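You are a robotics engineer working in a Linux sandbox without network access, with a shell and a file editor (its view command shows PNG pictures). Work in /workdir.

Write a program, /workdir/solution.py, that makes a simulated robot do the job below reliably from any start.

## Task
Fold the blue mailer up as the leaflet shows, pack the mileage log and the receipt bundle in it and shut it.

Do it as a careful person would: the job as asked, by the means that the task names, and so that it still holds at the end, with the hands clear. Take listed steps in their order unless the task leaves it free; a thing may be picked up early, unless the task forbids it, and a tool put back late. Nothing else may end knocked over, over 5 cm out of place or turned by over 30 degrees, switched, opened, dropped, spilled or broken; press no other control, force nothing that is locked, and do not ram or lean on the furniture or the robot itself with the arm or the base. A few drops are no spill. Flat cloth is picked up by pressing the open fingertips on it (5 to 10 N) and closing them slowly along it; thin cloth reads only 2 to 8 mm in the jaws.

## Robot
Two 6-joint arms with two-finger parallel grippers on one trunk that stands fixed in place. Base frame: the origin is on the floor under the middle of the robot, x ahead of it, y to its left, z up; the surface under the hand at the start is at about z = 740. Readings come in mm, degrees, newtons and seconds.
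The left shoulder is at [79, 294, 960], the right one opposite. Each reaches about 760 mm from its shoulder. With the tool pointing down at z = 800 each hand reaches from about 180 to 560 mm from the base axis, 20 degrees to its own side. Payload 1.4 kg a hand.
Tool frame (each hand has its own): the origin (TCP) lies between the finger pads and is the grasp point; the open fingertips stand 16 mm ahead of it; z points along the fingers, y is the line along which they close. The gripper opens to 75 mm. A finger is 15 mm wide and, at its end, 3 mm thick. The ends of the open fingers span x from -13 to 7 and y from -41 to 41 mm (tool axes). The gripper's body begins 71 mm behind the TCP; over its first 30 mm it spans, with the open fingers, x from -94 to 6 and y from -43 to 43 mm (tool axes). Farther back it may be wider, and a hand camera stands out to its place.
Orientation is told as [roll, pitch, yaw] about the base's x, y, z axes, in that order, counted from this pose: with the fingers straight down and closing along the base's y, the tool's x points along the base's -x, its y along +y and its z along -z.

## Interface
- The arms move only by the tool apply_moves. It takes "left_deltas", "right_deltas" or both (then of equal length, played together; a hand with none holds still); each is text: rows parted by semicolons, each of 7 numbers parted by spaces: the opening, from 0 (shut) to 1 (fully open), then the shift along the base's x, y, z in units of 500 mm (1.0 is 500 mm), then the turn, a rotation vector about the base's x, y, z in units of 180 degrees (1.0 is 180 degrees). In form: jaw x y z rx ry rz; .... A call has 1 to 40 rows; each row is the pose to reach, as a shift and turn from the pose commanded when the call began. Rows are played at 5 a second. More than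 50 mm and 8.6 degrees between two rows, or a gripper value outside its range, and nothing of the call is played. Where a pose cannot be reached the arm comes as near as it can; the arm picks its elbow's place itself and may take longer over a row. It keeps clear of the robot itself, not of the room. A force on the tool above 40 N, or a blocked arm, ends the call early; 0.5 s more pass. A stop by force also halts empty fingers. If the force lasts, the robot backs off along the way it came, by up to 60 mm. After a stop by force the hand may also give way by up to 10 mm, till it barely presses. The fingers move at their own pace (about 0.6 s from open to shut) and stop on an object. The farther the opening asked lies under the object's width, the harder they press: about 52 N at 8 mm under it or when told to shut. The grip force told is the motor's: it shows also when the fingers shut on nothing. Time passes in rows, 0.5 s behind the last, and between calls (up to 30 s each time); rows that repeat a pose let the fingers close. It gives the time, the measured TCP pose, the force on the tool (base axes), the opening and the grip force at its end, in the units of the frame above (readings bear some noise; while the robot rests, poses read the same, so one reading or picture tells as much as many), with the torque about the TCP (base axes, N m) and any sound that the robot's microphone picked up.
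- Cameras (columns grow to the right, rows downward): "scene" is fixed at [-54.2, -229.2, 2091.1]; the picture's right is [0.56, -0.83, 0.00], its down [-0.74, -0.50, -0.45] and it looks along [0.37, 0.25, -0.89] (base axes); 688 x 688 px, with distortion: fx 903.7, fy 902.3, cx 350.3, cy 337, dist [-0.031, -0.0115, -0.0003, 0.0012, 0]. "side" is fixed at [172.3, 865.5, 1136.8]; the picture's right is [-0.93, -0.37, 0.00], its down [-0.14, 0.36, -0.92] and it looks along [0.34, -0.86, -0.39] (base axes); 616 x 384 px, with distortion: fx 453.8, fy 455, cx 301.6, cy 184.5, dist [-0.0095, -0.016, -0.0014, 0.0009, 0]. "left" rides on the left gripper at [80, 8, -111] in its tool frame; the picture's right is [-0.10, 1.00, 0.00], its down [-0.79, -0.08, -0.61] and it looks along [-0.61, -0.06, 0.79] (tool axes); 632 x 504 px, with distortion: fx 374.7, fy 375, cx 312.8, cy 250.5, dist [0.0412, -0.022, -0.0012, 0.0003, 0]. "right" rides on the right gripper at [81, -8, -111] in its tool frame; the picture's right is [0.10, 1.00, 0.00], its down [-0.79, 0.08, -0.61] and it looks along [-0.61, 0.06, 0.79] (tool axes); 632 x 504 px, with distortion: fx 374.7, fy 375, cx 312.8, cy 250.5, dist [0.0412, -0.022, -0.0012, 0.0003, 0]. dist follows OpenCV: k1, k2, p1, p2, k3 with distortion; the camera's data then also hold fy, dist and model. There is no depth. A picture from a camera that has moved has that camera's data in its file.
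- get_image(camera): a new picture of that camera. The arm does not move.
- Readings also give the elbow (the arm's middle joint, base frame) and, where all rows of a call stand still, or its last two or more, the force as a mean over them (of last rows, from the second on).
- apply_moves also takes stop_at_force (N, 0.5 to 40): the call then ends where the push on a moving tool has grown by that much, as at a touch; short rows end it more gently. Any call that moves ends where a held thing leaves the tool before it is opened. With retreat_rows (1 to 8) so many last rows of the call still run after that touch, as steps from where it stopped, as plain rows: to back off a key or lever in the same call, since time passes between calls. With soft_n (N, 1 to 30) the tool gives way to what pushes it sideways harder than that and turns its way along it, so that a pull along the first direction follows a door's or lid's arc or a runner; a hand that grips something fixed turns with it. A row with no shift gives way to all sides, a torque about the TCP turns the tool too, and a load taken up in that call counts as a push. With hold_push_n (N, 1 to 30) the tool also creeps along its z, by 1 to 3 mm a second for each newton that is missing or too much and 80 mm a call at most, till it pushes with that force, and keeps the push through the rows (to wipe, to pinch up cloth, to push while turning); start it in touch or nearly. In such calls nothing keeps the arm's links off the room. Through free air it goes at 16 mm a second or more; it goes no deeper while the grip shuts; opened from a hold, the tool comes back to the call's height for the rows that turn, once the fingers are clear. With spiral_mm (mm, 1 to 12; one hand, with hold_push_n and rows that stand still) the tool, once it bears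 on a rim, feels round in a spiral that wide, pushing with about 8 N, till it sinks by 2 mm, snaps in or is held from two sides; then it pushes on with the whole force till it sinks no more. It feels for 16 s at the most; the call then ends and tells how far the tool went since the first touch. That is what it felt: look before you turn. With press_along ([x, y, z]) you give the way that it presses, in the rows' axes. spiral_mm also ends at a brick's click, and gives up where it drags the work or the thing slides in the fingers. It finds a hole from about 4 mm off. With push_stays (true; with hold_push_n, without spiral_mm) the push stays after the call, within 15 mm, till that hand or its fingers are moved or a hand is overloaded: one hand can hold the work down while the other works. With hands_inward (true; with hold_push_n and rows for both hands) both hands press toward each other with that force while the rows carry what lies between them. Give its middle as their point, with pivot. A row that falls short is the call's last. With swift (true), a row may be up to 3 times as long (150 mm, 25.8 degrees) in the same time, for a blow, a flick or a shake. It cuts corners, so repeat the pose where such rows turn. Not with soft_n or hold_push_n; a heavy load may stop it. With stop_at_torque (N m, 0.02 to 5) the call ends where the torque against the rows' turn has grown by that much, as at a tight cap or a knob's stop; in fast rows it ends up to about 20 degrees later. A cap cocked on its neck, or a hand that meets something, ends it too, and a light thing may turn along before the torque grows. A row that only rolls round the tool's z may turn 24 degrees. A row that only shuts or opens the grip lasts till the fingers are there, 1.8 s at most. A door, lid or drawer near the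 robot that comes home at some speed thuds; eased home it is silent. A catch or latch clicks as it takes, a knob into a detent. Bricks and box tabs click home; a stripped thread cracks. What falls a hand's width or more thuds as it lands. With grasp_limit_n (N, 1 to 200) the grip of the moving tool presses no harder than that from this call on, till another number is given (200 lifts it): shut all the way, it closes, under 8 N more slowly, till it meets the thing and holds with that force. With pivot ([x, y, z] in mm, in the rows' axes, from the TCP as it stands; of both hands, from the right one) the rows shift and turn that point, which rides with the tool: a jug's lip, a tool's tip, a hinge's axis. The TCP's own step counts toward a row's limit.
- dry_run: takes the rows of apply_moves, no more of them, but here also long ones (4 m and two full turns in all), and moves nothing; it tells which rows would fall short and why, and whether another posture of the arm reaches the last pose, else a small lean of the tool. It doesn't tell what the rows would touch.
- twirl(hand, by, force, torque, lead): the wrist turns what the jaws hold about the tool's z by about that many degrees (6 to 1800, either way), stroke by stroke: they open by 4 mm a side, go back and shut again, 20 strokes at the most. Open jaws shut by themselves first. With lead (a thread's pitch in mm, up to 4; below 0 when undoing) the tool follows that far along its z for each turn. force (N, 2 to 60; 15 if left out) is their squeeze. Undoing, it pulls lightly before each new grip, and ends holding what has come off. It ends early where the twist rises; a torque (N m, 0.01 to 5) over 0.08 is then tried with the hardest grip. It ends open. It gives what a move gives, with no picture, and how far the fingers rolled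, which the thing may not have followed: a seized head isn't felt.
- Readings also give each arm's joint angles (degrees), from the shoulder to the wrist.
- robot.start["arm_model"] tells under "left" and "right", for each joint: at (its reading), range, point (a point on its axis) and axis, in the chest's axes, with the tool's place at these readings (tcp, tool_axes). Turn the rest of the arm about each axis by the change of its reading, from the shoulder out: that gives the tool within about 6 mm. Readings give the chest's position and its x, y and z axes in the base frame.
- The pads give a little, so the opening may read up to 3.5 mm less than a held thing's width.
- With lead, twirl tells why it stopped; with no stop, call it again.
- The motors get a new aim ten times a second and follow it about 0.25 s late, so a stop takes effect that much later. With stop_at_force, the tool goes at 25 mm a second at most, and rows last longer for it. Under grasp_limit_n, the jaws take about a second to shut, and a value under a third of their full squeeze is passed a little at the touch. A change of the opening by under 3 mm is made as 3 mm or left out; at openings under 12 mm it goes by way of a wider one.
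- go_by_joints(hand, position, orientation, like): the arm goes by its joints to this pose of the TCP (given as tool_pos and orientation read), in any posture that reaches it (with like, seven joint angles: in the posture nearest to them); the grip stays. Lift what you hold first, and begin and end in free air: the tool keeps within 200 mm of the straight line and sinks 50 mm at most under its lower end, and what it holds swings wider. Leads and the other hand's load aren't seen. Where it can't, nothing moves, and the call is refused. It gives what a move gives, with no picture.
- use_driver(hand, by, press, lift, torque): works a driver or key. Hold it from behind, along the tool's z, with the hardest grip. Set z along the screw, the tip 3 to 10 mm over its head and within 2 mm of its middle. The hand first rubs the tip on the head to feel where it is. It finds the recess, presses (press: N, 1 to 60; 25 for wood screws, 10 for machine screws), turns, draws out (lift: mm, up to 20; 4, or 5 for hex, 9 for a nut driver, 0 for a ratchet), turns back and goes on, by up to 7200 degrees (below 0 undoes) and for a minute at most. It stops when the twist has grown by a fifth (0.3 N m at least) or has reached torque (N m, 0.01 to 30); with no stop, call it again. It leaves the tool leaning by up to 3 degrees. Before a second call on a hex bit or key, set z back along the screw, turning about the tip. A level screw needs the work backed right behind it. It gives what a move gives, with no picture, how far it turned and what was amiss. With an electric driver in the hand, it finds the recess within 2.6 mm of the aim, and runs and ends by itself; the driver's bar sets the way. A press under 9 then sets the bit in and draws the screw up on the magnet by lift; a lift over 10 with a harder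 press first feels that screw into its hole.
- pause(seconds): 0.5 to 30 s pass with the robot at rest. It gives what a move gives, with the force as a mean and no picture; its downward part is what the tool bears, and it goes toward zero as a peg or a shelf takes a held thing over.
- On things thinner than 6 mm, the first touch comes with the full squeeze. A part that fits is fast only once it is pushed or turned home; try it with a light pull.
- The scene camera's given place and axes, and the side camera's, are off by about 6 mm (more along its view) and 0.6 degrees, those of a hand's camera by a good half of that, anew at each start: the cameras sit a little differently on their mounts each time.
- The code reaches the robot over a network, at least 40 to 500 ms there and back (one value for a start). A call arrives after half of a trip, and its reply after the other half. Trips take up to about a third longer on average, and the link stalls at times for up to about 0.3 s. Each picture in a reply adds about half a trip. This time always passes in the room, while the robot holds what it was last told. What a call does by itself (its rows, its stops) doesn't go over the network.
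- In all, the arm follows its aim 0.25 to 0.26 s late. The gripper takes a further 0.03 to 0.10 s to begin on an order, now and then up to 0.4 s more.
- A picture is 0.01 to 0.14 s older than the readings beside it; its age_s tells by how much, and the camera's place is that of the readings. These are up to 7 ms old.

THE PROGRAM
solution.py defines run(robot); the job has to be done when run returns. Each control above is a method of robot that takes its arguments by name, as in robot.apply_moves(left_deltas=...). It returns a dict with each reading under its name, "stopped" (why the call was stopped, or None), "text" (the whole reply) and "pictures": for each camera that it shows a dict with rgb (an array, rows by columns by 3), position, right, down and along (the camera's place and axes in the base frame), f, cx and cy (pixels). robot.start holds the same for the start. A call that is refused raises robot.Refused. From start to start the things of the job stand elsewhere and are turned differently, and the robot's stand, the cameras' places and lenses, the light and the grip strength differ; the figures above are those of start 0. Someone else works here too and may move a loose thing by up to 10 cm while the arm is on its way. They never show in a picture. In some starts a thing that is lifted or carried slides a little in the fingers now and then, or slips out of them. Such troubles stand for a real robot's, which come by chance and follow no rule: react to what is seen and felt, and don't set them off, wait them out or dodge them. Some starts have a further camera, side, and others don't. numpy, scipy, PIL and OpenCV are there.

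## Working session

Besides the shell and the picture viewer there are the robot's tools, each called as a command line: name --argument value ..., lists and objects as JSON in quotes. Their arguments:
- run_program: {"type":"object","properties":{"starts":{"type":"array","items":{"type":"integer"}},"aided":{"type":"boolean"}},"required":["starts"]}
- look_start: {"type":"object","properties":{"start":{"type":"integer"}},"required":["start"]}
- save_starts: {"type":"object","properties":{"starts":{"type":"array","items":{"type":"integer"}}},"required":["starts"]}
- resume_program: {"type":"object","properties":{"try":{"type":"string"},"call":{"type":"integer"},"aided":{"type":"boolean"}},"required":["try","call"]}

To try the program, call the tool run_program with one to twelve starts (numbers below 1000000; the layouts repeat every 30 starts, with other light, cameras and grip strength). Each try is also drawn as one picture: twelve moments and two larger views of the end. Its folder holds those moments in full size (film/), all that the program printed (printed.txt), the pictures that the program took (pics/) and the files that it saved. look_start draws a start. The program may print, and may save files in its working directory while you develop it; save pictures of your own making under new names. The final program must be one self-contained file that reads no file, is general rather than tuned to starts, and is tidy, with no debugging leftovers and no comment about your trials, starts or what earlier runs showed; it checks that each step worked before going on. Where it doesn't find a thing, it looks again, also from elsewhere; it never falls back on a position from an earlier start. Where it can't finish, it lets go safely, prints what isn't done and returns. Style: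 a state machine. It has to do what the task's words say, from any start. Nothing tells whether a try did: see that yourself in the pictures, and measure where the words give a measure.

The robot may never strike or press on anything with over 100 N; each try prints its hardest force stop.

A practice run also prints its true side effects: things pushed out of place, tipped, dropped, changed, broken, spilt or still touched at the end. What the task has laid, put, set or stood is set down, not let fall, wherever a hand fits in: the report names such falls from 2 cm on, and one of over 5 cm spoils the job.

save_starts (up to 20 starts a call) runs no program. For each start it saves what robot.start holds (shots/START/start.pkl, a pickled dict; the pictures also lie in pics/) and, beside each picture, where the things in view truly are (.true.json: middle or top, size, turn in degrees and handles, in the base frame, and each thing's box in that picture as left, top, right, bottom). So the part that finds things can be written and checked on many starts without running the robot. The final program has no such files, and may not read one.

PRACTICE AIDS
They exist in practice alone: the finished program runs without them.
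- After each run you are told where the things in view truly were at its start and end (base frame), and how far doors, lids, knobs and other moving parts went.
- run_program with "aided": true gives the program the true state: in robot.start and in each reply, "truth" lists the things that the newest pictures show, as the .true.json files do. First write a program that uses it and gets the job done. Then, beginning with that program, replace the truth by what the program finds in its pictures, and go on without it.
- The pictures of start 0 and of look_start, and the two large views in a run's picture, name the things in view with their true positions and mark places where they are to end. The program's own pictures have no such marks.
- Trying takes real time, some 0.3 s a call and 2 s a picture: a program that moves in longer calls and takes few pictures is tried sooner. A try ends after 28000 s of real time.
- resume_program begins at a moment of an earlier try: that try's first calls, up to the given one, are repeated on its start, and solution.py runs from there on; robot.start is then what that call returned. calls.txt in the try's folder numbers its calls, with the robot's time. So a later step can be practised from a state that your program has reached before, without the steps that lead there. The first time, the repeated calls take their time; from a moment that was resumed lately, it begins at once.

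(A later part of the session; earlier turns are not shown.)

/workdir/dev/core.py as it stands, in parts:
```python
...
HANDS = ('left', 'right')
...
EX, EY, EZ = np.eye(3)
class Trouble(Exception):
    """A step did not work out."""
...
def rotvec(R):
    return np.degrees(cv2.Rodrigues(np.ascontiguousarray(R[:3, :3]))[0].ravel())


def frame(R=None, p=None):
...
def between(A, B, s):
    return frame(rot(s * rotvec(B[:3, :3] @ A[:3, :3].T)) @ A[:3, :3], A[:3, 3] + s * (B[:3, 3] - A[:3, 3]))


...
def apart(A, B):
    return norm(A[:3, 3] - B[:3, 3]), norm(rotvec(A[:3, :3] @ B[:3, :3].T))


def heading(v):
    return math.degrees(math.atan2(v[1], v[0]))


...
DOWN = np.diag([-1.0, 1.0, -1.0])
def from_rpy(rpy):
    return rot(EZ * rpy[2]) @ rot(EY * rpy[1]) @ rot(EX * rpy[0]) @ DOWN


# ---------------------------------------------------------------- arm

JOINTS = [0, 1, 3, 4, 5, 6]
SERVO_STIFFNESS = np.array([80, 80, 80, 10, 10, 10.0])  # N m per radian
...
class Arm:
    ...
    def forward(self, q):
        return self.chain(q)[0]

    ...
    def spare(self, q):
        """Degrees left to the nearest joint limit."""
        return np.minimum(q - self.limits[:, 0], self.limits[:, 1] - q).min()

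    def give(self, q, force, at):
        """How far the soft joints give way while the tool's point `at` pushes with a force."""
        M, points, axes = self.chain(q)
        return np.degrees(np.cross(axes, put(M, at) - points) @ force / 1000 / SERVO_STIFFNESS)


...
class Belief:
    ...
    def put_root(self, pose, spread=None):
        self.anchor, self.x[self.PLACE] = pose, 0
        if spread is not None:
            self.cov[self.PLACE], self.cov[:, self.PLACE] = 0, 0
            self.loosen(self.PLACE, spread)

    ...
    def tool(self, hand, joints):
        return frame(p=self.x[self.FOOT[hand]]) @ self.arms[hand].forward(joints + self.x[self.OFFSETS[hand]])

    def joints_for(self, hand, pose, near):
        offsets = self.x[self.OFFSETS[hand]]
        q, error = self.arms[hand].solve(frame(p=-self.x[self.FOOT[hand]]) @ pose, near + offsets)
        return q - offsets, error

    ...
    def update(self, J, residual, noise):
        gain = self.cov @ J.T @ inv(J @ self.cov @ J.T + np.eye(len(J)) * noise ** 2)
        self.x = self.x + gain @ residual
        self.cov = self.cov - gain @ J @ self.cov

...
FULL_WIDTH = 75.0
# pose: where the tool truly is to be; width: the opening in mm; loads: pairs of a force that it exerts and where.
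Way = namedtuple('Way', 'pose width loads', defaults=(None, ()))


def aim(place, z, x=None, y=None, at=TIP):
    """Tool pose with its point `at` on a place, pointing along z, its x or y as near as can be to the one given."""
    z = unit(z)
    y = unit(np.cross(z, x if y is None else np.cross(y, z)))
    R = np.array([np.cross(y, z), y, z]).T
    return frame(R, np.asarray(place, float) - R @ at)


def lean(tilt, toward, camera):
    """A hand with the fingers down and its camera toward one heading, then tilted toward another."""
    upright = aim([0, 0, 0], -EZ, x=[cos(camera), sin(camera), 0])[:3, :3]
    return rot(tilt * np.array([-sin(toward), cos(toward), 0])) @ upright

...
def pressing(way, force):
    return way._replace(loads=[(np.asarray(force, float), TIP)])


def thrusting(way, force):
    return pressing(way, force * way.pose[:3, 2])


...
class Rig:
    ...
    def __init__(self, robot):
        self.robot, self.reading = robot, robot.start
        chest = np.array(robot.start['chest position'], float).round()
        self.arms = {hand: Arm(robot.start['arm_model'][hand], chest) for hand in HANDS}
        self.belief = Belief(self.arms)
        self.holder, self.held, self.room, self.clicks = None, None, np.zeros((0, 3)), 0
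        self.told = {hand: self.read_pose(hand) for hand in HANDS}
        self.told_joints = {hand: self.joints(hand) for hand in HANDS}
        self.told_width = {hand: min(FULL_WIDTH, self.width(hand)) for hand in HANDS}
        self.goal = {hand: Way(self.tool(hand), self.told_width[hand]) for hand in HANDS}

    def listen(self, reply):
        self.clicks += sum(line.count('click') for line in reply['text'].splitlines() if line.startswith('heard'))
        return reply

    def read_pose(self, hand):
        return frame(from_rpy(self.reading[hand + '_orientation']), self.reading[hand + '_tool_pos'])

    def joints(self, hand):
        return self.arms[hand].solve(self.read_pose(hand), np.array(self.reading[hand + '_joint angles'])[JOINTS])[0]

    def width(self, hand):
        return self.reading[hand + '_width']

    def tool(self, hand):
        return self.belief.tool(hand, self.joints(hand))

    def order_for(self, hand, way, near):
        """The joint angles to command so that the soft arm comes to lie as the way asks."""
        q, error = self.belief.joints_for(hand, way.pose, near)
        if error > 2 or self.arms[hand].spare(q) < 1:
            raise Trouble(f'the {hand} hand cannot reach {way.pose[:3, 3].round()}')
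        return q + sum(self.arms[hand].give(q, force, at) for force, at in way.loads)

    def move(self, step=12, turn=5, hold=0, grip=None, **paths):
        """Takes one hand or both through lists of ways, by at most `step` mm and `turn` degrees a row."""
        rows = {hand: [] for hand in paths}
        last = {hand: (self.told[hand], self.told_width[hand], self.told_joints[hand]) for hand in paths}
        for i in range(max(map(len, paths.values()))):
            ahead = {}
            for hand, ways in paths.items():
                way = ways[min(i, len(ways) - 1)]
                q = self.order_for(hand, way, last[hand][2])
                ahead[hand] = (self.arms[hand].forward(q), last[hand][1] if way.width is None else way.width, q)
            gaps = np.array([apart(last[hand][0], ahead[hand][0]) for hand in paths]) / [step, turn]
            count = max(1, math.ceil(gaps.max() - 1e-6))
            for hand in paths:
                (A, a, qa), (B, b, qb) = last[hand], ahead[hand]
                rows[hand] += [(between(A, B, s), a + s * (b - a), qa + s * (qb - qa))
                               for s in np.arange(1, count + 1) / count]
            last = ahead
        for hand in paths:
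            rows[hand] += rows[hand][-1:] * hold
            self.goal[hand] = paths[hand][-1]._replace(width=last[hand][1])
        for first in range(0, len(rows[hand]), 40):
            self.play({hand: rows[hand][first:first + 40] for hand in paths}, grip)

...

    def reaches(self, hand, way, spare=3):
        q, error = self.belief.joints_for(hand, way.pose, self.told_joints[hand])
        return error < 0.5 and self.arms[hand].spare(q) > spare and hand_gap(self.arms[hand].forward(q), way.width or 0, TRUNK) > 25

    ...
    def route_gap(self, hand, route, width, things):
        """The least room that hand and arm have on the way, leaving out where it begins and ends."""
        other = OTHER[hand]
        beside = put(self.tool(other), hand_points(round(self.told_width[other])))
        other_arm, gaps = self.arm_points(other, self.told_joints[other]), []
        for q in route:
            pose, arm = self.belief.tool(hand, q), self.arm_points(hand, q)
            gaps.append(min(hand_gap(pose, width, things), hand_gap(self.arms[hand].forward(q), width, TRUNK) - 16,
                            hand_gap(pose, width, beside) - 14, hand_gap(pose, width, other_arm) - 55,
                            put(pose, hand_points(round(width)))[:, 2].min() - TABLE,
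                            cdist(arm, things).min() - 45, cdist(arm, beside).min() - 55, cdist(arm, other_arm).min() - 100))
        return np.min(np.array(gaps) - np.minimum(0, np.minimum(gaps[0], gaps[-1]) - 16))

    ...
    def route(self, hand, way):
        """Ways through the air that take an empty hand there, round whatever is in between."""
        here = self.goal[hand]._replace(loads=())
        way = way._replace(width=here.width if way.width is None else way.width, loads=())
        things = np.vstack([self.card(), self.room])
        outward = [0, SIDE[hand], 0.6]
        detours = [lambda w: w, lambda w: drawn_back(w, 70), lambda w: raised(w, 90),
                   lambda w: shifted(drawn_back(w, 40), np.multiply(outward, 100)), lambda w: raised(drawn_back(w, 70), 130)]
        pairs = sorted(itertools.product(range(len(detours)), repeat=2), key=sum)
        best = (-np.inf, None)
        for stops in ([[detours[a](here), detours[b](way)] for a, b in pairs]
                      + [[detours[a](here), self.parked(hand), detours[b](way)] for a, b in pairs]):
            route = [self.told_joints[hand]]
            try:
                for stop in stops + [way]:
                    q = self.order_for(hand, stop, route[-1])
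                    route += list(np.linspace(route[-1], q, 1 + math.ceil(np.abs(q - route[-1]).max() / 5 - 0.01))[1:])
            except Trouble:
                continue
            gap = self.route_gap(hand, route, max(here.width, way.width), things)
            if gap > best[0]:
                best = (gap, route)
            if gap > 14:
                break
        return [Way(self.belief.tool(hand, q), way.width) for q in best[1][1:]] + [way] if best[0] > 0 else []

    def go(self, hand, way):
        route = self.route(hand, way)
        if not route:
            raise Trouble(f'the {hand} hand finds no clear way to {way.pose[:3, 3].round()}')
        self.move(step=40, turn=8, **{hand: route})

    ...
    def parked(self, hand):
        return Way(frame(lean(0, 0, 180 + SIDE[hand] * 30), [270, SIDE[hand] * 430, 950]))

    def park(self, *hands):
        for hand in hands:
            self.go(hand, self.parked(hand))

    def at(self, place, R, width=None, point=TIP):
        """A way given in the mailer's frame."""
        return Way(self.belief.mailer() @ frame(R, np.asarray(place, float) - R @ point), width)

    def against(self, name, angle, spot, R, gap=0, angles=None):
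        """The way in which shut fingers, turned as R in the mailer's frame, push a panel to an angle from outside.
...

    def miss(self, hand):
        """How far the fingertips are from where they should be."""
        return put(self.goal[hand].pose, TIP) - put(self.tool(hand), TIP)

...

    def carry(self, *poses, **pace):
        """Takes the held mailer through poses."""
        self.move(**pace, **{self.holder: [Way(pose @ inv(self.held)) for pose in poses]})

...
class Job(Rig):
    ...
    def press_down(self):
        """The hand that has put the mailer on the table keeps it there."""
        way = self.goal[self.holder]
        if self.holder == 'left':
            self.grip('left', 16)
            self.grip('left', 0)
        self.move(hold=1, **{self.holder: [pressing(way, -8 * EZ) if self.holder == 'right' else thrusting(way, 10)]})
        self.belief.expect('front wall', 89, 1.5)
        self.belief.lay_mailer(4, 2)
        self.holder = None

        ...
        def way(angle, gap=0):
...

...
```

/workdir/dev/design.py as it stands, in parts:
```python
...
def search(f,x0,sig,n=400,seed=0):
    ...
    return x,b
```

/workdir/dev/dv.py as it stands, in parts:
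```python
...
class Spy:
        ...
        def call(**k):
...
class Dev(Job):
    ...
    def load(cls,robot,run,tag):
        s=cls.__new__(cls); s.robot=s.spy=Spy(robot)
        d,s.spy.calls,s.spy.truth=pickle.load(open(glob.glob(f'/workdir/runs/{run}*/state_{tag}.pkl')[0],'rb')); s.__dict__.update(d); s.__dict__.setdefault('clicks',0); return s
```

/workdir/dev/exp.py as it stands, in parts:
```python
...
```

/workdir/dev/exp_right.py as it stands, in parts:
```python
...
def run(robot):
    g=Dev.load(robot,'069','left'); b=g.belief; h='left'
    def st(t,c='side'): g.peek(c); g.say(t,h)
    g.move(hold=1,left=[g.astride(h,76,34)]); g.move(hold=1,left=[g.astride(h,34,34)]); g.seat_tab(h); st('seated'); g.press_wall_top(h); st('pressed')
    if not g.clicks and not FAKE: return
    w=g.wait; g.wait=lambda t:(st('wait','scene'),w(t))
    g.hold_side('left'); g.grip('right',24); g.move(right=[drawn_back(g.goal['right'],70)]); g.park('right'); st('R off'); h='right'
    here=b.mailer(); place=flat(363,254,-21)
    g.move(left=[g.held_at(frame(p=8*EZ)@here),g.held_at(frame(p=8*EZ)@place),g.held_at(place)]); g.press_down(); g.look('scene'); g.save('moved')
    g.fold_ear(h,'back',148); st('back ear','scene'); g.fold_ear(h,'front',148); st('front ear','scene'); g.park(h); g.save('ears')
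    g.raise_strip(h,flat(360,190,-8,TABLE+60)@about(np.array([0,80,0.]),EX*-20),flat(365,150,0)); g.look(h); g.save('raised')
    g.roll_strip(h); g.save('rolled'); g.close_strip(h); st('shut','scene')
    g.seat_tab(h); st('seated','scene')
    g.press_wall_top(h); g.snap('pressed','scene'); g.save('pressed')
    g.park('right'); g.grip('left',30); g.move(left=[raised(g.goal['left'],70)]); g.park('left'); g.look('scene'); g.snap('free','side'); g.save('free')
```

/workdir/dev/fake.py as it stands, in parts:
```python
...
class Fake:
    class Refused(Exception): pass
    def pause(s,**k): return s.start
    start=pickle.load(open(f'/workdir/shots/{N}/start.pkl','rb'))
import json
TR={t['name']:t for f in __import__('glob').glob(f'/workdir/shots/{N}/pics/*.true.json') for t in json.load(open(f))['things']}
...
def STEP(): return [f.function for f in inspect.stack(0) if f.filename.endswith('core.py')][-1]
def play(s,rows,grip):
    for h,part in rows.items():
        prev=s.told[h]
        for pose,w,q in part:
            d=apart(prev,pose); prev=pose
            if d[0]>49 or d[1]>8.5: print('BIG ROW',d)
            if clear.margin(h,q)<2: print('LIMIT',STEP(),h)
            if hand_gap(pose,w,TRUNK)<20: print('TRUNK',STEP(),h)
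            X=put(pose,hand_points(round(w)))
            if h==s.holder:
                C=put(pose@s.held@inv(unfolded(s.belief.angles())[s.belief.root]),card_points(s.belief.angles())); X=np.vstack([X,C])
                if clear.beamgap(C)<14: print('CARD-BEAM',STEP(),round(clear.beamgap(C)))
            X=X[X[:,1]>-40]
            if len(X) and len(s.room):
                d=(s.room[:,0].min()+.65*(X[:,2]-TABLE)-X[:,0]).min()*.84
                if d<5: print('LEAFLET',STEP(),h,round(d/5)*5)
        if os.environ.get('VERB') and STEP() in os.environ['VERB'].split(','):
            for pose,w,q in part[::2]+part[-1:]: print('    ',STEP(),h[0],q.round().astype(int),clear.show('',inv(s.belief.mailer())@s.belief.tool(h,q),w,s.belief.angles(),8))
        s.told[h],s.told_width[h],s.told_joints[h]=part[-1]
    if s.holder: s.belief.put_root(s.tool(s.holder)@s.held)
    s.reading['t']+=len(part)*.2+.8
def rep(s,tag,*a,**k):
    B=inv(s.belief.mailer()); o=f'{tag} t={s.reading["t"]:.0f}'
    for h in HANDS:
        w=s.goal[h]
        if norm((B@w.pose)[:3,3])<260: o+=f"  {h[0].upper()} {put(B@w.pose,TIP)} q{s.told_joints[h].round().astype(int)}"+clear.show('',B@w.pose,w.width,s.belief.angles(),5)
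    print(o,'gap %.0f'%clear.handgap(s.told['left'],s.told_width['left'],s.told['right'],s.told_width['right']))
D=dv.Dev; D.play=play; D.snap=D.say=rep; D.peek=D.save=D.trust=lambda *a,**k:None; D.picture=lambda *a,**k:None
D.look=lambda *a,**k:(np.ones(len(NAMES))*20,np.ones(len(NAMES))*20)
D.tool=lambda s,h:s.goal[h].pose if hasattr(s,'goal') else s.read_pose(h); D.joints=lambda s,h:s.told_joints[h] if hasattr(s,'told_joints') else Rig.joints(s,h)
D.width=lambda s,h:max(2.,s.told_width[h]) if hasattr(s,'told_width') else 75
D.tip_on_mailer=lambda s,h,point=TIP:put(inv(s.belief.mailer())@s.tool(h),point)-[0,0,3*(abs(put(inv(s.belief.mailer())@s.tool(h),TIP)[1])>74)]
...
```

resume_program --try "069_start27" --call 110 --aided true

```text
start 27: the program ran to its end; ended at 311 s after 12 calls; force stops 0; side effects: records box front is still touched; picture: runs/076_start27/film.png
truly, at the start (base frame, mm): blue mailer middle [377.0, 93.0, 741.0], turned -98.0 degrees; mileage log middle [536.0, -284.0, 752.0], turned -127.0 degrees; blue mailer inside top [381.0, 93.0, 743.0], turned -98.0 degrees; receipt bundle middle [461.0, -219.0, 752.0], turned -136.0 degrees; blue mailer front wall middle [304.0, 103.0, 741.0], turned to 0.0 degrees (shut 90.0, open 0.0); blue mailer right front ear middle [292.0, 4.0, 741.0], turned to -0.0 degrees (shut 90.0, open 0.0); blue mailer right outer wall middle [362.0, -17.0, 741.0], turned to -0.0 degrees (shut 90.0, open 0.0); blue mailer left front ear middle [319.0, 202.0, 741.0], turned to -0.0 degrees (shut 90.0, open 0.0); blue mailer back wall middle [451.0, 83.0, 741.0], turned to -0.0 degrees (shut 90.0, open 0.0); blue mailer left outer wall middle [392.0, 203.0, 741.0], turned to -0.0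 degrees (shut 90.0, open 0.0); blue mailer right wall top middle [358.0, -47.0, 741.0], turned to -0.0 degrees (shut 90.0, open 0.0); blue mailer right back ear middle [436.0, -15.0, 741.0], turned to 0.0 degrees (shut 90.0, open 0.0); blue mailer left wall top middle [396.0, 234.0, 741.0], turned to -0.0 degrees (shut 90.0, open 0.0); blue mailer right inner wall middle [354.0, -77.0, 741.0], turned to -0.0 degrees (shut 90.0, open 0.0); blue mailer left back ear middle [462.0, 183.0, 741.0], turned to 0.0 degrees (shut 90.0, open 0.0); blue mailer left inner wall middle [400.0, 264.0, 741.0], turned to -0.0 degrees (shut 90.0, open 0.0)
truly, at the end (base frame, mm): blue mailer middle [366.0, 159.0, 743.0], turned -91.0 degrees; mileage log middle [536.0, -284.0, 752.0], turned -127.0 degrees; blue mailer inside top [370.0, 159.0, 745.0], turned -91.0 degrees; receipt bundle middle [461.0, -219.0, 752.0], turned -136.0 degrees; blue mailer front wall middle [319.0, 159.0, 771.0], turned to 87.4 degrees (shut 90.0, open 0.0); blue mailer right front ear middle [317.0, 60.0, 768.0], turned to 0.0 degrees (shut 90.0, open 0.0); blue mailer right outer wall middle [364.0, 48.0, 742.0], turned to 0.9 degrees (shut 90.0, open 0.0); blue mailer back wall middle [414.0, 157.0, 770.0], turned to 88.4 degrees (shut 90.0, open 0.0); blue mailer right wall top middle [363.0, 17.0, 742.0], turned to -0.0 degrees (shut 90.0, open 0.0); blue mailer left wall top middle [369.0, 274.0, 791.0], turned to 55.3 degrees (shut 90.0, open 0.0); blue mailer right back ear middle [423.0, 61.0, 767.0], turned to -32.9 degrees (shut 90.0, open 0.0); blue mailer left outer wall middle [368.0, 259.0, 766.0], turned to 52.0 degrees (shut 90.0, open 0.0); blue mailer right lid wing middle [414.0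, 65.0, 841.0], turned to -0.0 degrees (shut 90.0, open 0.0); blue mailer lid middle [416.0, 157.0, 842.0], turned to 0.9 degrees (shut 90.0, open 0.0); blue mailer left front ear middle [340.0, 240.0, 771.0], turned to 88.1 degrees (shut 90.0, open 0.0); blue mailer right inner wall middle [363.0, -13.0, 742.0], turned to -0.0 degrees (shut 90.0, open 0.0)
truly, parts that move: blue mailer front wall turns from 90 (shut) to 0 (open) degrees: 0 at the start, 0 to 88.3 on the way, 87.4 at the end; blue mailer right front ear turns from 90 (shut) to 0 (open) degrees: -0 at the start, -0 to -0 on the way, 0 at the end; blue mailer right outer wall turns from 90 (shut) to 0 (open) degrees: -0 at the start, -0 to 0.9 on the way, 0.9 at the end; blue mailer left front ear turns from 90 (shut) to 0 (open) degrees: -0 at the start, -0 to 89.4 on the way, 88.1 at the end; blue mailer back wall turns from 90 (shut) to 0 (open) degrees: -0 at the start, -0 to 88.4 on the way, 88.4 at the end; blue mailer left outer wall turns from 90 (shut) to 0 (open) degrees: -0 at the start, -0 to 89.6 on the way, 52 at the end; blue mailer right wall top turns from 90 (shut) to 0 (open) degrees: -0 at the start, -0 to -0 on the way, -0 at the end; blue mailer right back ear turns from 90 (shut) to 0 (open) degrees: 0 at the start, -32.9 to 0 on the way, -32.9 at the end
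```

```bash
cd /workdir; W=400 ./lg | grep -v '^left_\|^right_\|^t:'
```

```text
/workdir/runs/076_start27
start R [317.0, 103.6, 774.9] [0.3, -29.6, 87.3] [-0.58, -0.92, 8.55] told [301.2  74.9 744.1] | L [338.4, 230.2, 829.8] told [337.6 231.2 832.2]
above R [317.0, 103.6, 774.9] [0.3, -29.6, 87.3] [-0.38, -0.27, 8.25] told [301.2  74.9 744.1] | L [339.3, 381.6, 772.1] told [339.4 381.7 770.1]
   >> 300.0 ["stopped in row 3 (left hand): the force on the tool changed by as much as was asked; the commanded pose now lies on the row's line, as far along as th"]
ri
after stop R [319.2, 108.5, 777.6] [-0.1, -30.8, 87.6] [-0.29, -0.02, 0.25] told [301.2  74.9 744.1] | L [339.7, 381.8, 755.9] told [339.4 381.7 770.1]
R zero row R [319.2, 108.4, 777.6] [-0.1, -30.8, 87.6] [-0.1, 0.08, 0.2] told [301.2  74.9 744.1] | L [339.0, 381.3, 771.8] told [339.4 381.7 770.1]
[]
toward trunk R [319.1, 108.4, 777.6] [-0.1, -30.8, 87.6] [0.01, 0.25, 0.41] told [301.2  74.9 744.1] | L [241.5, 382.7, 849.9] told [339.4 381.7 770.1]
back R [319.1, 108.3, 777.6] [-0.1, -30.7, 87.6] [-0.28, 0.11, 0.47] told [301.2  74.9 744.1] | L [339.0, 383.2, 774.5] told [339.4 381.7 770.1]
```

```bash
cd /workdir; python3 - <<'E'
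p='src/d_rig.py'; s=open(p).read()
a=s.index('    def move(self'); b=s.index('    def reaches(self')
s=s[:a]+'''    def move(self, step=12, turn=5, hold=0, **paths):
        """Takes one hand or both through lists of ways, by at most `step` mm and `turn` degrees a row."""
        orders = [{hand: self.told[hand] for hand in paths}]
        for i in range(max(map(len, paths.values()))):
            orders.append({hand: self.order_for(hand, ways[min(i, len(ways) - 1)], orders[-1][hand])
                           for hand, ways in paths.items()})
        for hand, ways in paths.items():
            self.goal[hand] = ways[-1]._replace(width=orders[-1][hand].width)
        rows = [row for a, b in zip(orders, orders[1:]) for row in rows_between(a, b, step, turn)] + orders[-1:] * hold
        hitches = 0
        while rows:
            played, why = self.play(rows[:40])
            rows = rows[played:]
            if why:
                hitches += 1
                if hitches > 3 or not self.harmless(why, paths):
                    self.goal.update({hand: Way(self.tool(hand), self.told[hand].width) for hand in paths})
                    raise Trouble(f'a move was cut short: {why}')
                for hand in set(HANDS) - set(paths):
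                    if self.goal[hand].loads:
                        self.move(**{hand: [self.goal[hand]]})
                rows = rows_between({hand: self.told[hand] for hand in paths}, rows[0], 12, 5) + rows[1:]

    def harmless(self, why, moving):
        """Whether to go on after a stop: card slid out of fingers that only push it, or the resting hand felt a jolt."""
        hand = re.search(r'\\((\\w+) hand\\)', why)
        return hand and (hand[1] != self.holder if 'left the tool' in why else hand[1] not in moving)

    def play(self, rows):
        """One call. Returns how many rows are done and why it stopped, if it did."""
        rest = {hand: self.measured(hand) for hand in HANDS}
        self.reading = self.listen(self.robot.apply_moves(**{
            hand + '_deltas': ';'.join(row_text(self.told[hand], row[hand]) for row in rows) for hand in rows[0]}))
        self.told.update(rows[-1])
        if self.holder:
            self.belief.put_root(self.tool(self.holder) @ self.held)
        why, done = self.reading['stopped'], len(rows)
        if why:
            # A stop sets the aim of both hands to where they are.
            row = re.search(r'row (\\d+)', why)
            done = min(done, int(row[1]) if row else 1) - 1
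            self.told.update({hand: self.measured(hand)._replace(width=rows[done][hand].width) if hand in rows[0]
                              else rest[hand] for hand in HANDS})
            self.astray = set(HANDS)
        elif 'out of reach' in self.reading['text']:
            self.astray |= set(rows[0])
            why = 'out of reach'
        return done, why

    def measured(self, hand):
        return Order(self.read_pose(hand), self.told[hand].width, self.joints(hand))

'''+s[b:]
s=s.replace('''    def order_for(self, hand, way, near):
        """The joint angles to command so that the soft arm comes to lie as the way asks."""
        q, error = self.belief.joints_for(hand, way.pose, near)
        if error > 2 or self.arms[hand].spare(q) < 1:
            raise Trouble(f'the {hand} hand cannot reach {way.pose[:3, 3].round()}')
        return q + sum(self.arms[hand].give(q, force, at) for force, at in way.loads)
''','''    def order_for(self, hand, way, last):
        """What to command so that the soft arm comes to lie as the way asks."""
        q, error = self.belief.joints_for(hand, way.pose, last.joints)
        if error > 2 or self.arms[hand].spare(q) < 1:
            raise Trouble(f'the {hand} hand cannot reach {way.pose[:3, 3].round()}')
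        q = q + sum(self.arms[hand].give(q, force, at) for force, at in way.loads)
        return Order(self.arms[hand].forward(q), last.width if way.width is None else way.width, q)
''')
s=s.replace('''        self.told = {hand: self.read_pose(hand) for hand in HANDS}
        self.told_joints = {hand: self.joints(hand) for hand in HANDS}
        self.told_width = {hand: min(FULL_WIDTH, self.width(hand)) for hand in HANDS}
        self.goal = {hand: Way(self.tool(hand), self.told_width[hand]) for hand in HANDS}
''','''        self.told = {hand: Order(self.read_pose(hand), FULL_WIDTH, self.joints(hand)) for hand in HANDS}
        self.goal = {hand: Way(self.tool(hand), FULL_WIDTH) for hand in HANDS}
        self.astray = set(HANDS)  # hands whose commanded pose is only roughly known
''')
s=s.replace('''Way = namedtuple('Way', 'pose width loads', defaults=(None, ()))
''','''Way = namedtuple('Way', 'pose width loads', defaults=(None, ()))
# What the motors are told.
Order = namedtuple('Order', 'pose width joints')


def rows_between(a, b, step, turn):
    count = max(1, math.ceil(max(np.max(np.divide(apart(a[hand].pose, b[hand].pose), [step, turn])) for hand in a) - 1e-6))
    return [{hand: Order(between(a[hand].pose, b[hand].pose, s), *(u + s * (v - u) for u, v in zip(a[hand][1:], b[hand][1:])))
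             for hand in a} for s in np.arange(1, count + 1) / count]


def row_text(start, order):
    shift, turn = order.pose[:3, 3] - start.pose[:3, 3], rotvec(order.pose[:3, :3] @ start.pose[:3, :3].T)
    return ' '.join(f'{v:.6f}' for v in (np.clip(order.width / FULL_WIDTH, 0, 1), *shift / 500, *turn / 180))
''')
s=s.replace("self.told_joints[hand])\n        return error","self.told[hand].joints)\n        return error")
s=s.replace("self.told_width[other]","self.told[other].width").replace("self.told_joints[other]","self.told[other].joints")
s=s.replace("route = [self.told_joints[hand]]","route = [self.told[hand].joints]")
s=s.replace("q = self.order_for(hand, stop, route[-1])","q = self.order_for(hand, stop, Order(None, 0, route[-1])).joints")
s=s.replace('''            self.go(hand, self.parked(hand))
''','''            self.go(hand, self.parked(hand))
            if hand in self.astray:
                pose, _, q = self.told[hand]
                self.reading = self.robot.go_by_joints(hand=hand, position=pose[:3, 3].tolist(), orientation=to_rpy(pose),
                                                       like=np.insert(q, 2, 0).tolist())
                self.astray.discard(hand)
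''')
a=s.index('    def miss(self'); b=s.index('    def carry(self')
s=s[:a]+s[b:]
open(p,'w').write(s)
p='src/a_geom.py'; s=open(p).read()
s=s.replace('''

# ---------------------------------------------------------------- arm''','''

def to_rpy(pose):
    R = pose[:3, :3] @ DOWN
    return [heading(R[2, [2, 1]]), -math.degrees(math.asin(R[2, 0])), heading(R[:, 0])]


# ---------------------------------------------------------------- arm''')
open(p,'w').write(s)
p='src/e_steps.py'; s=open(p).read()
s=s.replace("[pressing(way, -8 * EZ) if self.holder == 'right' else thrusting(way, 10)]","[pressing(way, -8 * EZ)]")
open(p,'w').write(s)
p='dev/dv.py'; s=open(p).read()
s=s.replace("s.__dict__.setdefault('clicks',0); return s","""s.__dict__.setdefault('clicks',0)
        if 'told_joints' in d: s.told={h:Order(d['told'][h],d['told_width'][h],d['told_joints'][h]) for h in HANDS}; del s.told_joints, s.told_width; s.astray=set()
        return s""")
open(p,'w').write(s)
p='dev/fake.py'; s=open(p).read()
s=s.replace('''def play(s,rows,grip):
    for h,part in rows.items():
        prev=s.told[h]
''','''def play(s,rows):
    for h in rows[0]:
        prev=s.told[h].pose; part=[r[h] for r in rows]
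''').replace("s.told[h],s.told_width[h],s.told_joints[h]=part[-1]","s.told[h]=part[-1]").replace("    s.reading['t']+=len(part)*.2+.8\n","    s.reading['t']+=len(part)*.2+.8; return len(rows),None\n")
s=s.replace("s.told_joints[h].round()","s.told[h].joints.round()").replace("s.told['left'],s.told_width['left'],s.told['right'],s.told_width['right']","*s.told['left'][:2],*s.told['right'][:2]")
s=s.replace("s.told_joints[h] if hasattr(s,'told_joints')","s.told[h].joints if hasattr(s,'told')").replace("max(2.,s.told_width[h]) if hasattr(s,'told_width')","max(2.,s.told[h].width) if hasattr(s,'told')")
s=s.replace("    def pause(s,**k): return s.start\n","    def pause(s,**k): return s.start\n    go_by_joints=pause\n")
open(p,'w').write(s)
E
grep -n 'told_\|grip=' src/*.py; cp dev/exp_right.py dev/exp.py; cd dev; python3 mk.py; python3 -c "
from core import *
R=from_rpy([20,-35,100]); print(to_rpy(frame(R)))"; python3 fake.py 27 | grep -v '^  ' | cut -c1-60 | uniq | tail -14 | grep -v 't='
sed -i "s/g.park('right'); st('R off')/g.park('right'); st('R off'); print('sync',g.read_pose('right')[:3,3],g.told['right'].pose[:3,3],apart(g.read_pose('right'),g.told['right'].pose))/" exp.py
```

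```text
[19.999999999999996, -35.0, 100.0]
cpu 0.9
```

resume_program --try "069_start27" --call 110 --aided true

```text
start 27: the program ran to its end; ended at 482 s after 86 calls; force stops 0; side effects: none; picture: runs/077_start27/film.png
truly, at the start (base frame, mm): blue mailer middle [377.0, 93.0, 741.0], turned -98.0 degrees; mileage log middle [536.0, -284.0, 752.0], turned -127.0 degrees; blue mailer inside top [381.0, 93.0, 743.0], turned -98.0 degrees; receipt bundle middle [461.0, -219.0, 752.0], turned -136.0 degrees; blue mailer front wall middle [304.0, 103.0, 741.0], turned to 0.0 degrees (shut 90.0, open 0.0); blue mailer right front ear middle [292.0, 4.0, 741.0], turned to -0.0 degrees (shut 90.0, open 0.0); blue mailer right outer wall middle [362.0, -17.0, 741.0], turned to -0.0 degrees (shut 90.0, open 0.0); blue mailer left front ear middle [319.0, 202.0, 741.0], turned to -0.0 degrees (shut 90.0, open 0.0); blue mailer back wall middle [451.0, 83.0, 741.0], turned to -0.0 degrees (shut 90.0, open 0.0); blue mailer left outer wall middle [392.0, 203.0, 741.0], turned to -0.0 degrees (shut 90.0, open 0.0); blue mailer right wall top middle [358.0, -47.0, 741.0], turned to -0.0 degrees (shut 90.0, open 0.0); blue mailer right back ear middle [436.0, -15.0, 741.0], turned to 0.0 degrees (shut 90.0, open 0.0); blue mailer left wall top middle [396.0, 234.0, 741.0], turned to -0.0 degrees (shut 90.0, open 0.0); blue mailer right inner wall middle [354.0, -77.0, 741.0], turned to -0.0 degrees (shut 90.0, open 0.0); blue mailer left back ear middle [462.0, 183.0, 741.0], turned to 0.0 degrees (shut 90.0, open 0.0); blue mailer left inner wall middle [400.0, 264.0, 741.0], turned to -0.0 degrees (shut 90.0, open 0.0)
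truly, at the end (base frame, mm): blue mailer middle [364.0, 157.0, 741.0], turned -88.0 degrees; mileage log middle [536.0, -284.0, 752.0], turned -127.0 degrees; blue mailer inside top [368.0, 157.0, 743.0], turned -88.0 degrees; receipt bundle middle [461.0, -219.0, 752.0], turned -136.0 degrees; blue mailer left lid wing middle [407.0, 250.0, 841.0], turned to 0.7 degrees (shut 90.0, open 0.0); blue mailer left wall top middle [360.0, 237.0, 796.0], turned to 91.6 degrees (shut 90.0, open 0.0); blue mailer left front ear middle [334.0, 236.0, 768.0], turned to 89.4 degrees (shut 90.0, open 0.0); blue mailer left outer wall middle [360.0, 240.0, 769.0], turned to 89.5 degrees (shut 90.0, open 0.0); blue mailer left inner wall middle [360.0, 233.0, 770.0], turned to 87.6 degrees (shut 90.0, open 0.0); blue mailer tuck flap middle [412.0, 159.0, 910.0], turned to -0.0 degrees (shut 90.0, open 0.0); blue mailer lid middle [411.0, 159.0, 841.0], turned to -0.2 degrees (shut 90.0, open 0.0); blue mailer front wall middle [317.0, 155.0, 769.0], turned to 89.8 degrees (shut 90.0, open 0.0); blue mailer back wall middle [410.0, 159.0, 769.0], turned to 89.5 degrees (shut 90.0, open 0.0); records tray middle [499.0, -251.0, 745.0], turned -131.0 degrees; blue mailer right wall top middle [367.0, 77.0, 796.0], turned to 94.5 degrees (shut 90.0, open 0.0); blue mailer right lid wing middle [415.0, 67.0, 841.0], turned to -0.0 degrees (shut 90.0, open 0.0)
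truly, parts that move: blue mailer front wall turns from 90 (shut) to 0 (open) degrees: 0 at the start, 0 to 90.2 on the way, 89.8 at the end; blue mailer right front ear turns from 90 (shut) to 0 (open) degrees: -0 at the start, -0 to 157.5 on the way, 89.4 at the end; blue mailer right outer wall turns from 90 (shut) to 0 (open) degrees: -0 at the start, -0.1 to 90.4 on the way, 89.5 at the end; blue mailer left front ear turns from 90 (shut) to 0 (open) degrees: -0 at the start, -0 to 89.9 on the way, 89.4 at the end; blue mailer back wall turns from 90 (shut) to 0 (open) degrees: -0 at the start, -0 to 89.5 on the way, 89.5 at the end; blue mailer left outer wall turns from 90 (shut) to 0 (open) degrees: -0 at the start, -0 to 90.4 on the way, 89.5 at the end; blue mailer right wall top turns from 90 (shut) to 0 (open) degrees: -0 at the start, -0 to 99.1 on the way, 94.5 at the end; blue mailer right back ear turns from 90 (shut) to 0 (open) degrees: 0 at the start, -32.9 to 146.3 on the way, 89.4 at the end
```

```bash
cd /workdir; W=260 ./lg | sed 's/lfe=[0-9]* //g; s/lbe=[0-9]* //g; s/low=[0-9]* //g;s/lwt=[0-9]* liw=[0-9]* //g'; grep CP runs/077*/log.txt
```

```text
/workdir/runs/077_start27
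   >> 300.0 ['heard: click']
 seated box [364.0, 155.0, 741.0] -1 tilt 0 fw=88 bw=89 rbe=-33  | L tip [-8.5 80.5 13.8] F [ 0.1 -0.5  0.8] w 10.3
 pressed box [364.0, 155.0, 742.0] -1 tilt 0 fw=88 bw=89  | L tip [-23.5  77.5  72.8] F [ 2.4 -1.4 -0.9] w 0.0
 R off box [364.0, 155.0, 741.0] -1 tilt 0 fw=88 bw=89 rbe=-33  | L tip [-20.8  80.2  26. ] F [ 0.3 -0.5  0.7] w 8.6
sync [ 276.8 -432.1  956.6] [ 273.7 -431.8  957.1] (np.float64(3.1031150904008817), np.float64(0.467293346297112))
  look 19 scene 96/100 at [362.4 251.1 741.5] -22 tilt 0 fw=90 bw=89 rbe=-31 | TRUE box [370.0, 250.0, 741.0] -22 tilt 0 fw=88 bw=89 lwt=93 liw=88
  look 20 right 78/83 at [362.6 251.7 741.5] -22 tilt 0 fw=90 bw=89 rbe=-33 | TRUE box [370.0, 250.0, 742.0] -22 tilt 0 fw=88 bw=89 rbe=-33
 wait box [370.0, 250.0, 742.0] -22 tilt 0 fw=88 bw=89 rbe=146  | R tip [ 28.2 -51.2  37.1] F [-0.9  2.6 -1.1] w 0.0
 back ear box [370.0, 250.0, 741.0] -22 tilt 0 fw=88 rbe=86  | R tip [ 15.4 -92.5  74.2] F [-0.3  1.  -0.9] w 0.0
  look 21 right 50/63 at [362.6 251.7 741.5] -22 tilt 0 fw=90 bw=89 rbe=85 | TRUE box [370.0, 250.0, 742.0] -22 tilt 0 fw=88 bw=89 lwt=93 liw=88
 wait box [371.0, 250.0, 742.0] -21 tilt 0 fw=90 rfe=157 rbe=86  | R tip [-28.8 -53.5  34. ] F [-0.6 -4.7  0.8] w 0.0
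 front ear box [371.0, 250.0, 742.0] -22 tilt 0 fw=90 rfe=92 rbe=86  | R tip [-16.4 -92.   72.2] F [-0.8  0.1 -0.2] w 0.0
  look 22 scene 121/122 at [360.1 195.2 826.2] -8 tilt 20 fw=90 bw=89 rfe=90 rbe=85 | TRUE box [366.0, 194.0, 824.0] -8 tilt 19 fw=90 bw=89 rfe=92 rbe=86
  look 23 right 74/77 at [359.8 195.7 822. ] -8 tilt 19 fw=90 bw=89 rfe=91 rbe=85 | TRUE box [366.0, 195.0, 824.0] -8 tilt 19 fw=90 bw=89 rfe=92
  look 24 right 122/134 at [366.5 152.6 741.5] 1 tilt 0 fw=90 bw=89 rfe=91 rbe=85 row=39 | TRUE box [370.0, 151.0, 742.0] 0 tilt 0 fw=90 bw=89 rfe=88 riw=1
 wait box [370.0, 152.0, 741.0] 0 tilt 0 fw=90 rfe=90 rbe=89 row=88 rwt=99 riw=20  | R tip [-18.4 -66.1  44.2] F [-0.9 -0.8  3.2] w 39.4
 shut box [370.0, 152.0, 741.0] 0 tilt 0 fw=90 rfe=90 rbe=90 row=90 rwt=99 riw=49  | R tip [-14.7 -74.   38.8] F [2.3 7.3 0.7] w 22.1
   >> 443.7 ['stopped in row 1 (right hand): the held thing left the tool; the commanded pose is now the measured one']
   >> 457.5 ['heard: click']
 seated box [370.0, 153.0, 741.0] 0 tilt 0 fw=90 rfe=89 rbe=89 row=90 rwt=83 riw=98  | R tip [ -6.6 -79.8  13.3] F [-1.3  0.2  4.1] w 9.5
[pressed] t=469 box [369.0, 153.0, 742.0] 0 tilt 0 fw=90 rfe=89 rbe=89 row=90 rwt=95 riw=85
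  look 26 scene 44/44 at [360.4 154.5 741.5] 2 tilt 0 fw=90 bw=89 rfe=90 rbe=90 row=90 rwt=90 riw=90 | TRUE box [364.0, 157.0, 741.0] 2 tilt 0 fw=90 bw=90 rwt=94
[free] t=482 box [364.0, 157.0, 741.0] 2 tilt 0 fw=90 bw=90 rwt=94
CP moved call 133 t 331.2
CP ears call 148 t 377.6
CP raised call 162 t 405.2
CP rolled call 166 t 424.7
CP pressed call 188 t 468.8
CP free call 196 t 481.9
```

```bash
cd /workdir; ls pics | head -30; python3 - <<'E'
import cv2,pickle,glob,numpy as np
p=pickle.load(open(glob.glob('runs/077*/snap_027_side.pkl')[0],'rb')); a=cv2.resize(p['rgb'][...,::-1],None,fx=1.5,fy=1.5,interpolation=cv2.INTER_CUBIC)
cv2.imwrite('pics/v.png',a)
E
```

```text
avg.png
leaf.png
sheet0.png
sheet12.png
sheet18.png
sheet24.png
sheet6.png
v.png
```

View /workdir/pics/v.png

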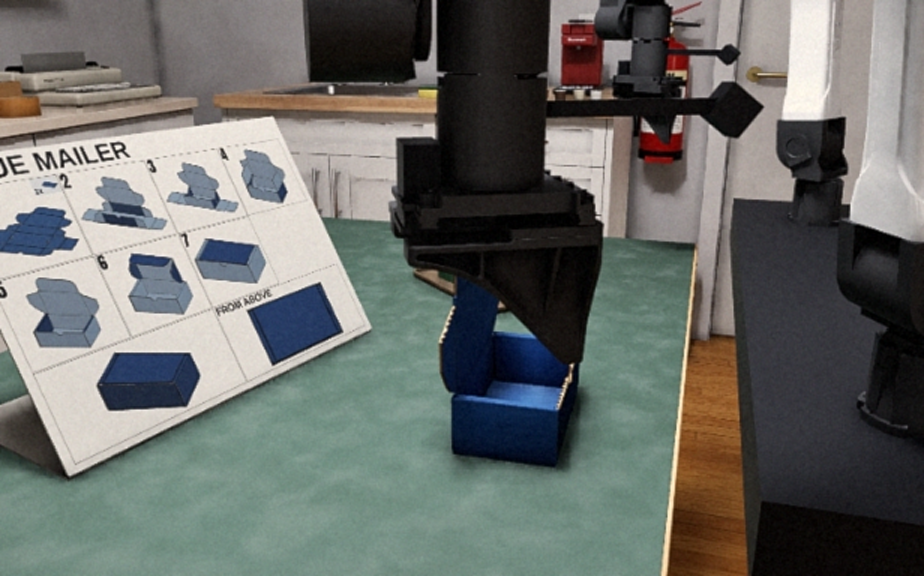

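```bash
cd /workdir; ls; ls dev src runs | head -120; wc -l src/*.py dev/*.py
```

```text
dev
lg
pics
runs
shots
solution.py
src
start0
dev:
__pycache__
allfake.sh
avg.py
body.py
cal22.pkl
calfit.py
calfit2.py
clear.py
core.py
dbg.py
design.py
dv.py
exp.py
exp_right.py
fake.py
fitk.py
lagfit.py
lagfit2.py
lagfit3.py
lay.py
lib.py
mk.py
o1.py
o2.py
o3.py
o4.py
o5.py
o6.py
o7.py
o8.py
opt.py
p1.py
p2.py
p3.py
p4.py
rect.py
sheet.py
t1.py
t2.py
t3.py
tips.py
top.py
top2.py
vis0.py

runs:
003_start0
004_start0
005_start22
006_start22
007_start22
008_start22
009_start22
010_start22
011_start22
012_start22
013_start22
014_start22
015_start22
016_start22
017_start27
018_start27
019_start27
020_start27
021_start27
022_start27
023_start27
024_start27
025_start27
026_start27
027_start12
027_start27
028_start27
029_start12
029_start27
030_start27
031_start27
032_start27
033_start27
034_start25
035_start25
036_start27
037_start27
038_start27
039_start27
040_start27
041_start27
042_start27
043_start27
044_start27
045_start27
046_start27
047_start27
048_start27
049_start27
050_start27
051_start27
052_start27
053_start27
054_start27
055_start27
056_start27
057_start10
057_start25
057_start27
057_start7
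058_start27
059_start27
060_start27
061_start27
062_start27
063_start27
064_start27
065_start27
066_start27
067_start27
068_start27
069_start27
070_start27
   159 src/a_geom.py
   146 src/b_mailer.py
   289 src/c_vision.py
   297 src/d_rig.py
   332 src/e_steps.py
    17 dev/avg.py
    13 dev/body.py
    36 dev/calfit.py
    40 dev/calfit2.py
    78 dev/clear.py
  1223 dev/core.py
    13 dev/dbg.py
    26 dev/design.py
    57 dev/dv.py
    16 dev/exp.py
    16 dev/exp_right.py
    50 dev/fake.py
    11 dev/fitk.py
    16 dev/lagfit.py
    24 dev/lagfit2.py
    13 dev/lagfit3.py
    16 dev/lay.py
   131 dev/lib.py
     3 dev/mk.py
    14 dev/o1.py
    27 dev/o2.py
    24 dev/o3.py
    27 dev/o4.py
     3 dev/o5.py
    31 dev/o6.py
    31 dev/o7.py
     4 dev/o8.py
     9 dev/opt.py
    28 dev/p1.py
    37 dev/p2.py
    10 dev/p3.py
    28 dev/p4.py
    18 dev/rect.py
    25 dev/sheet.py
    17 dev/t1.py
     9 dev/t2.py
    17 dev/t3.py
    16 dev/tips.py
    12 dev/top.py
    13 dev/top2.py
    66 dev/vis0.py
  3488 total
```

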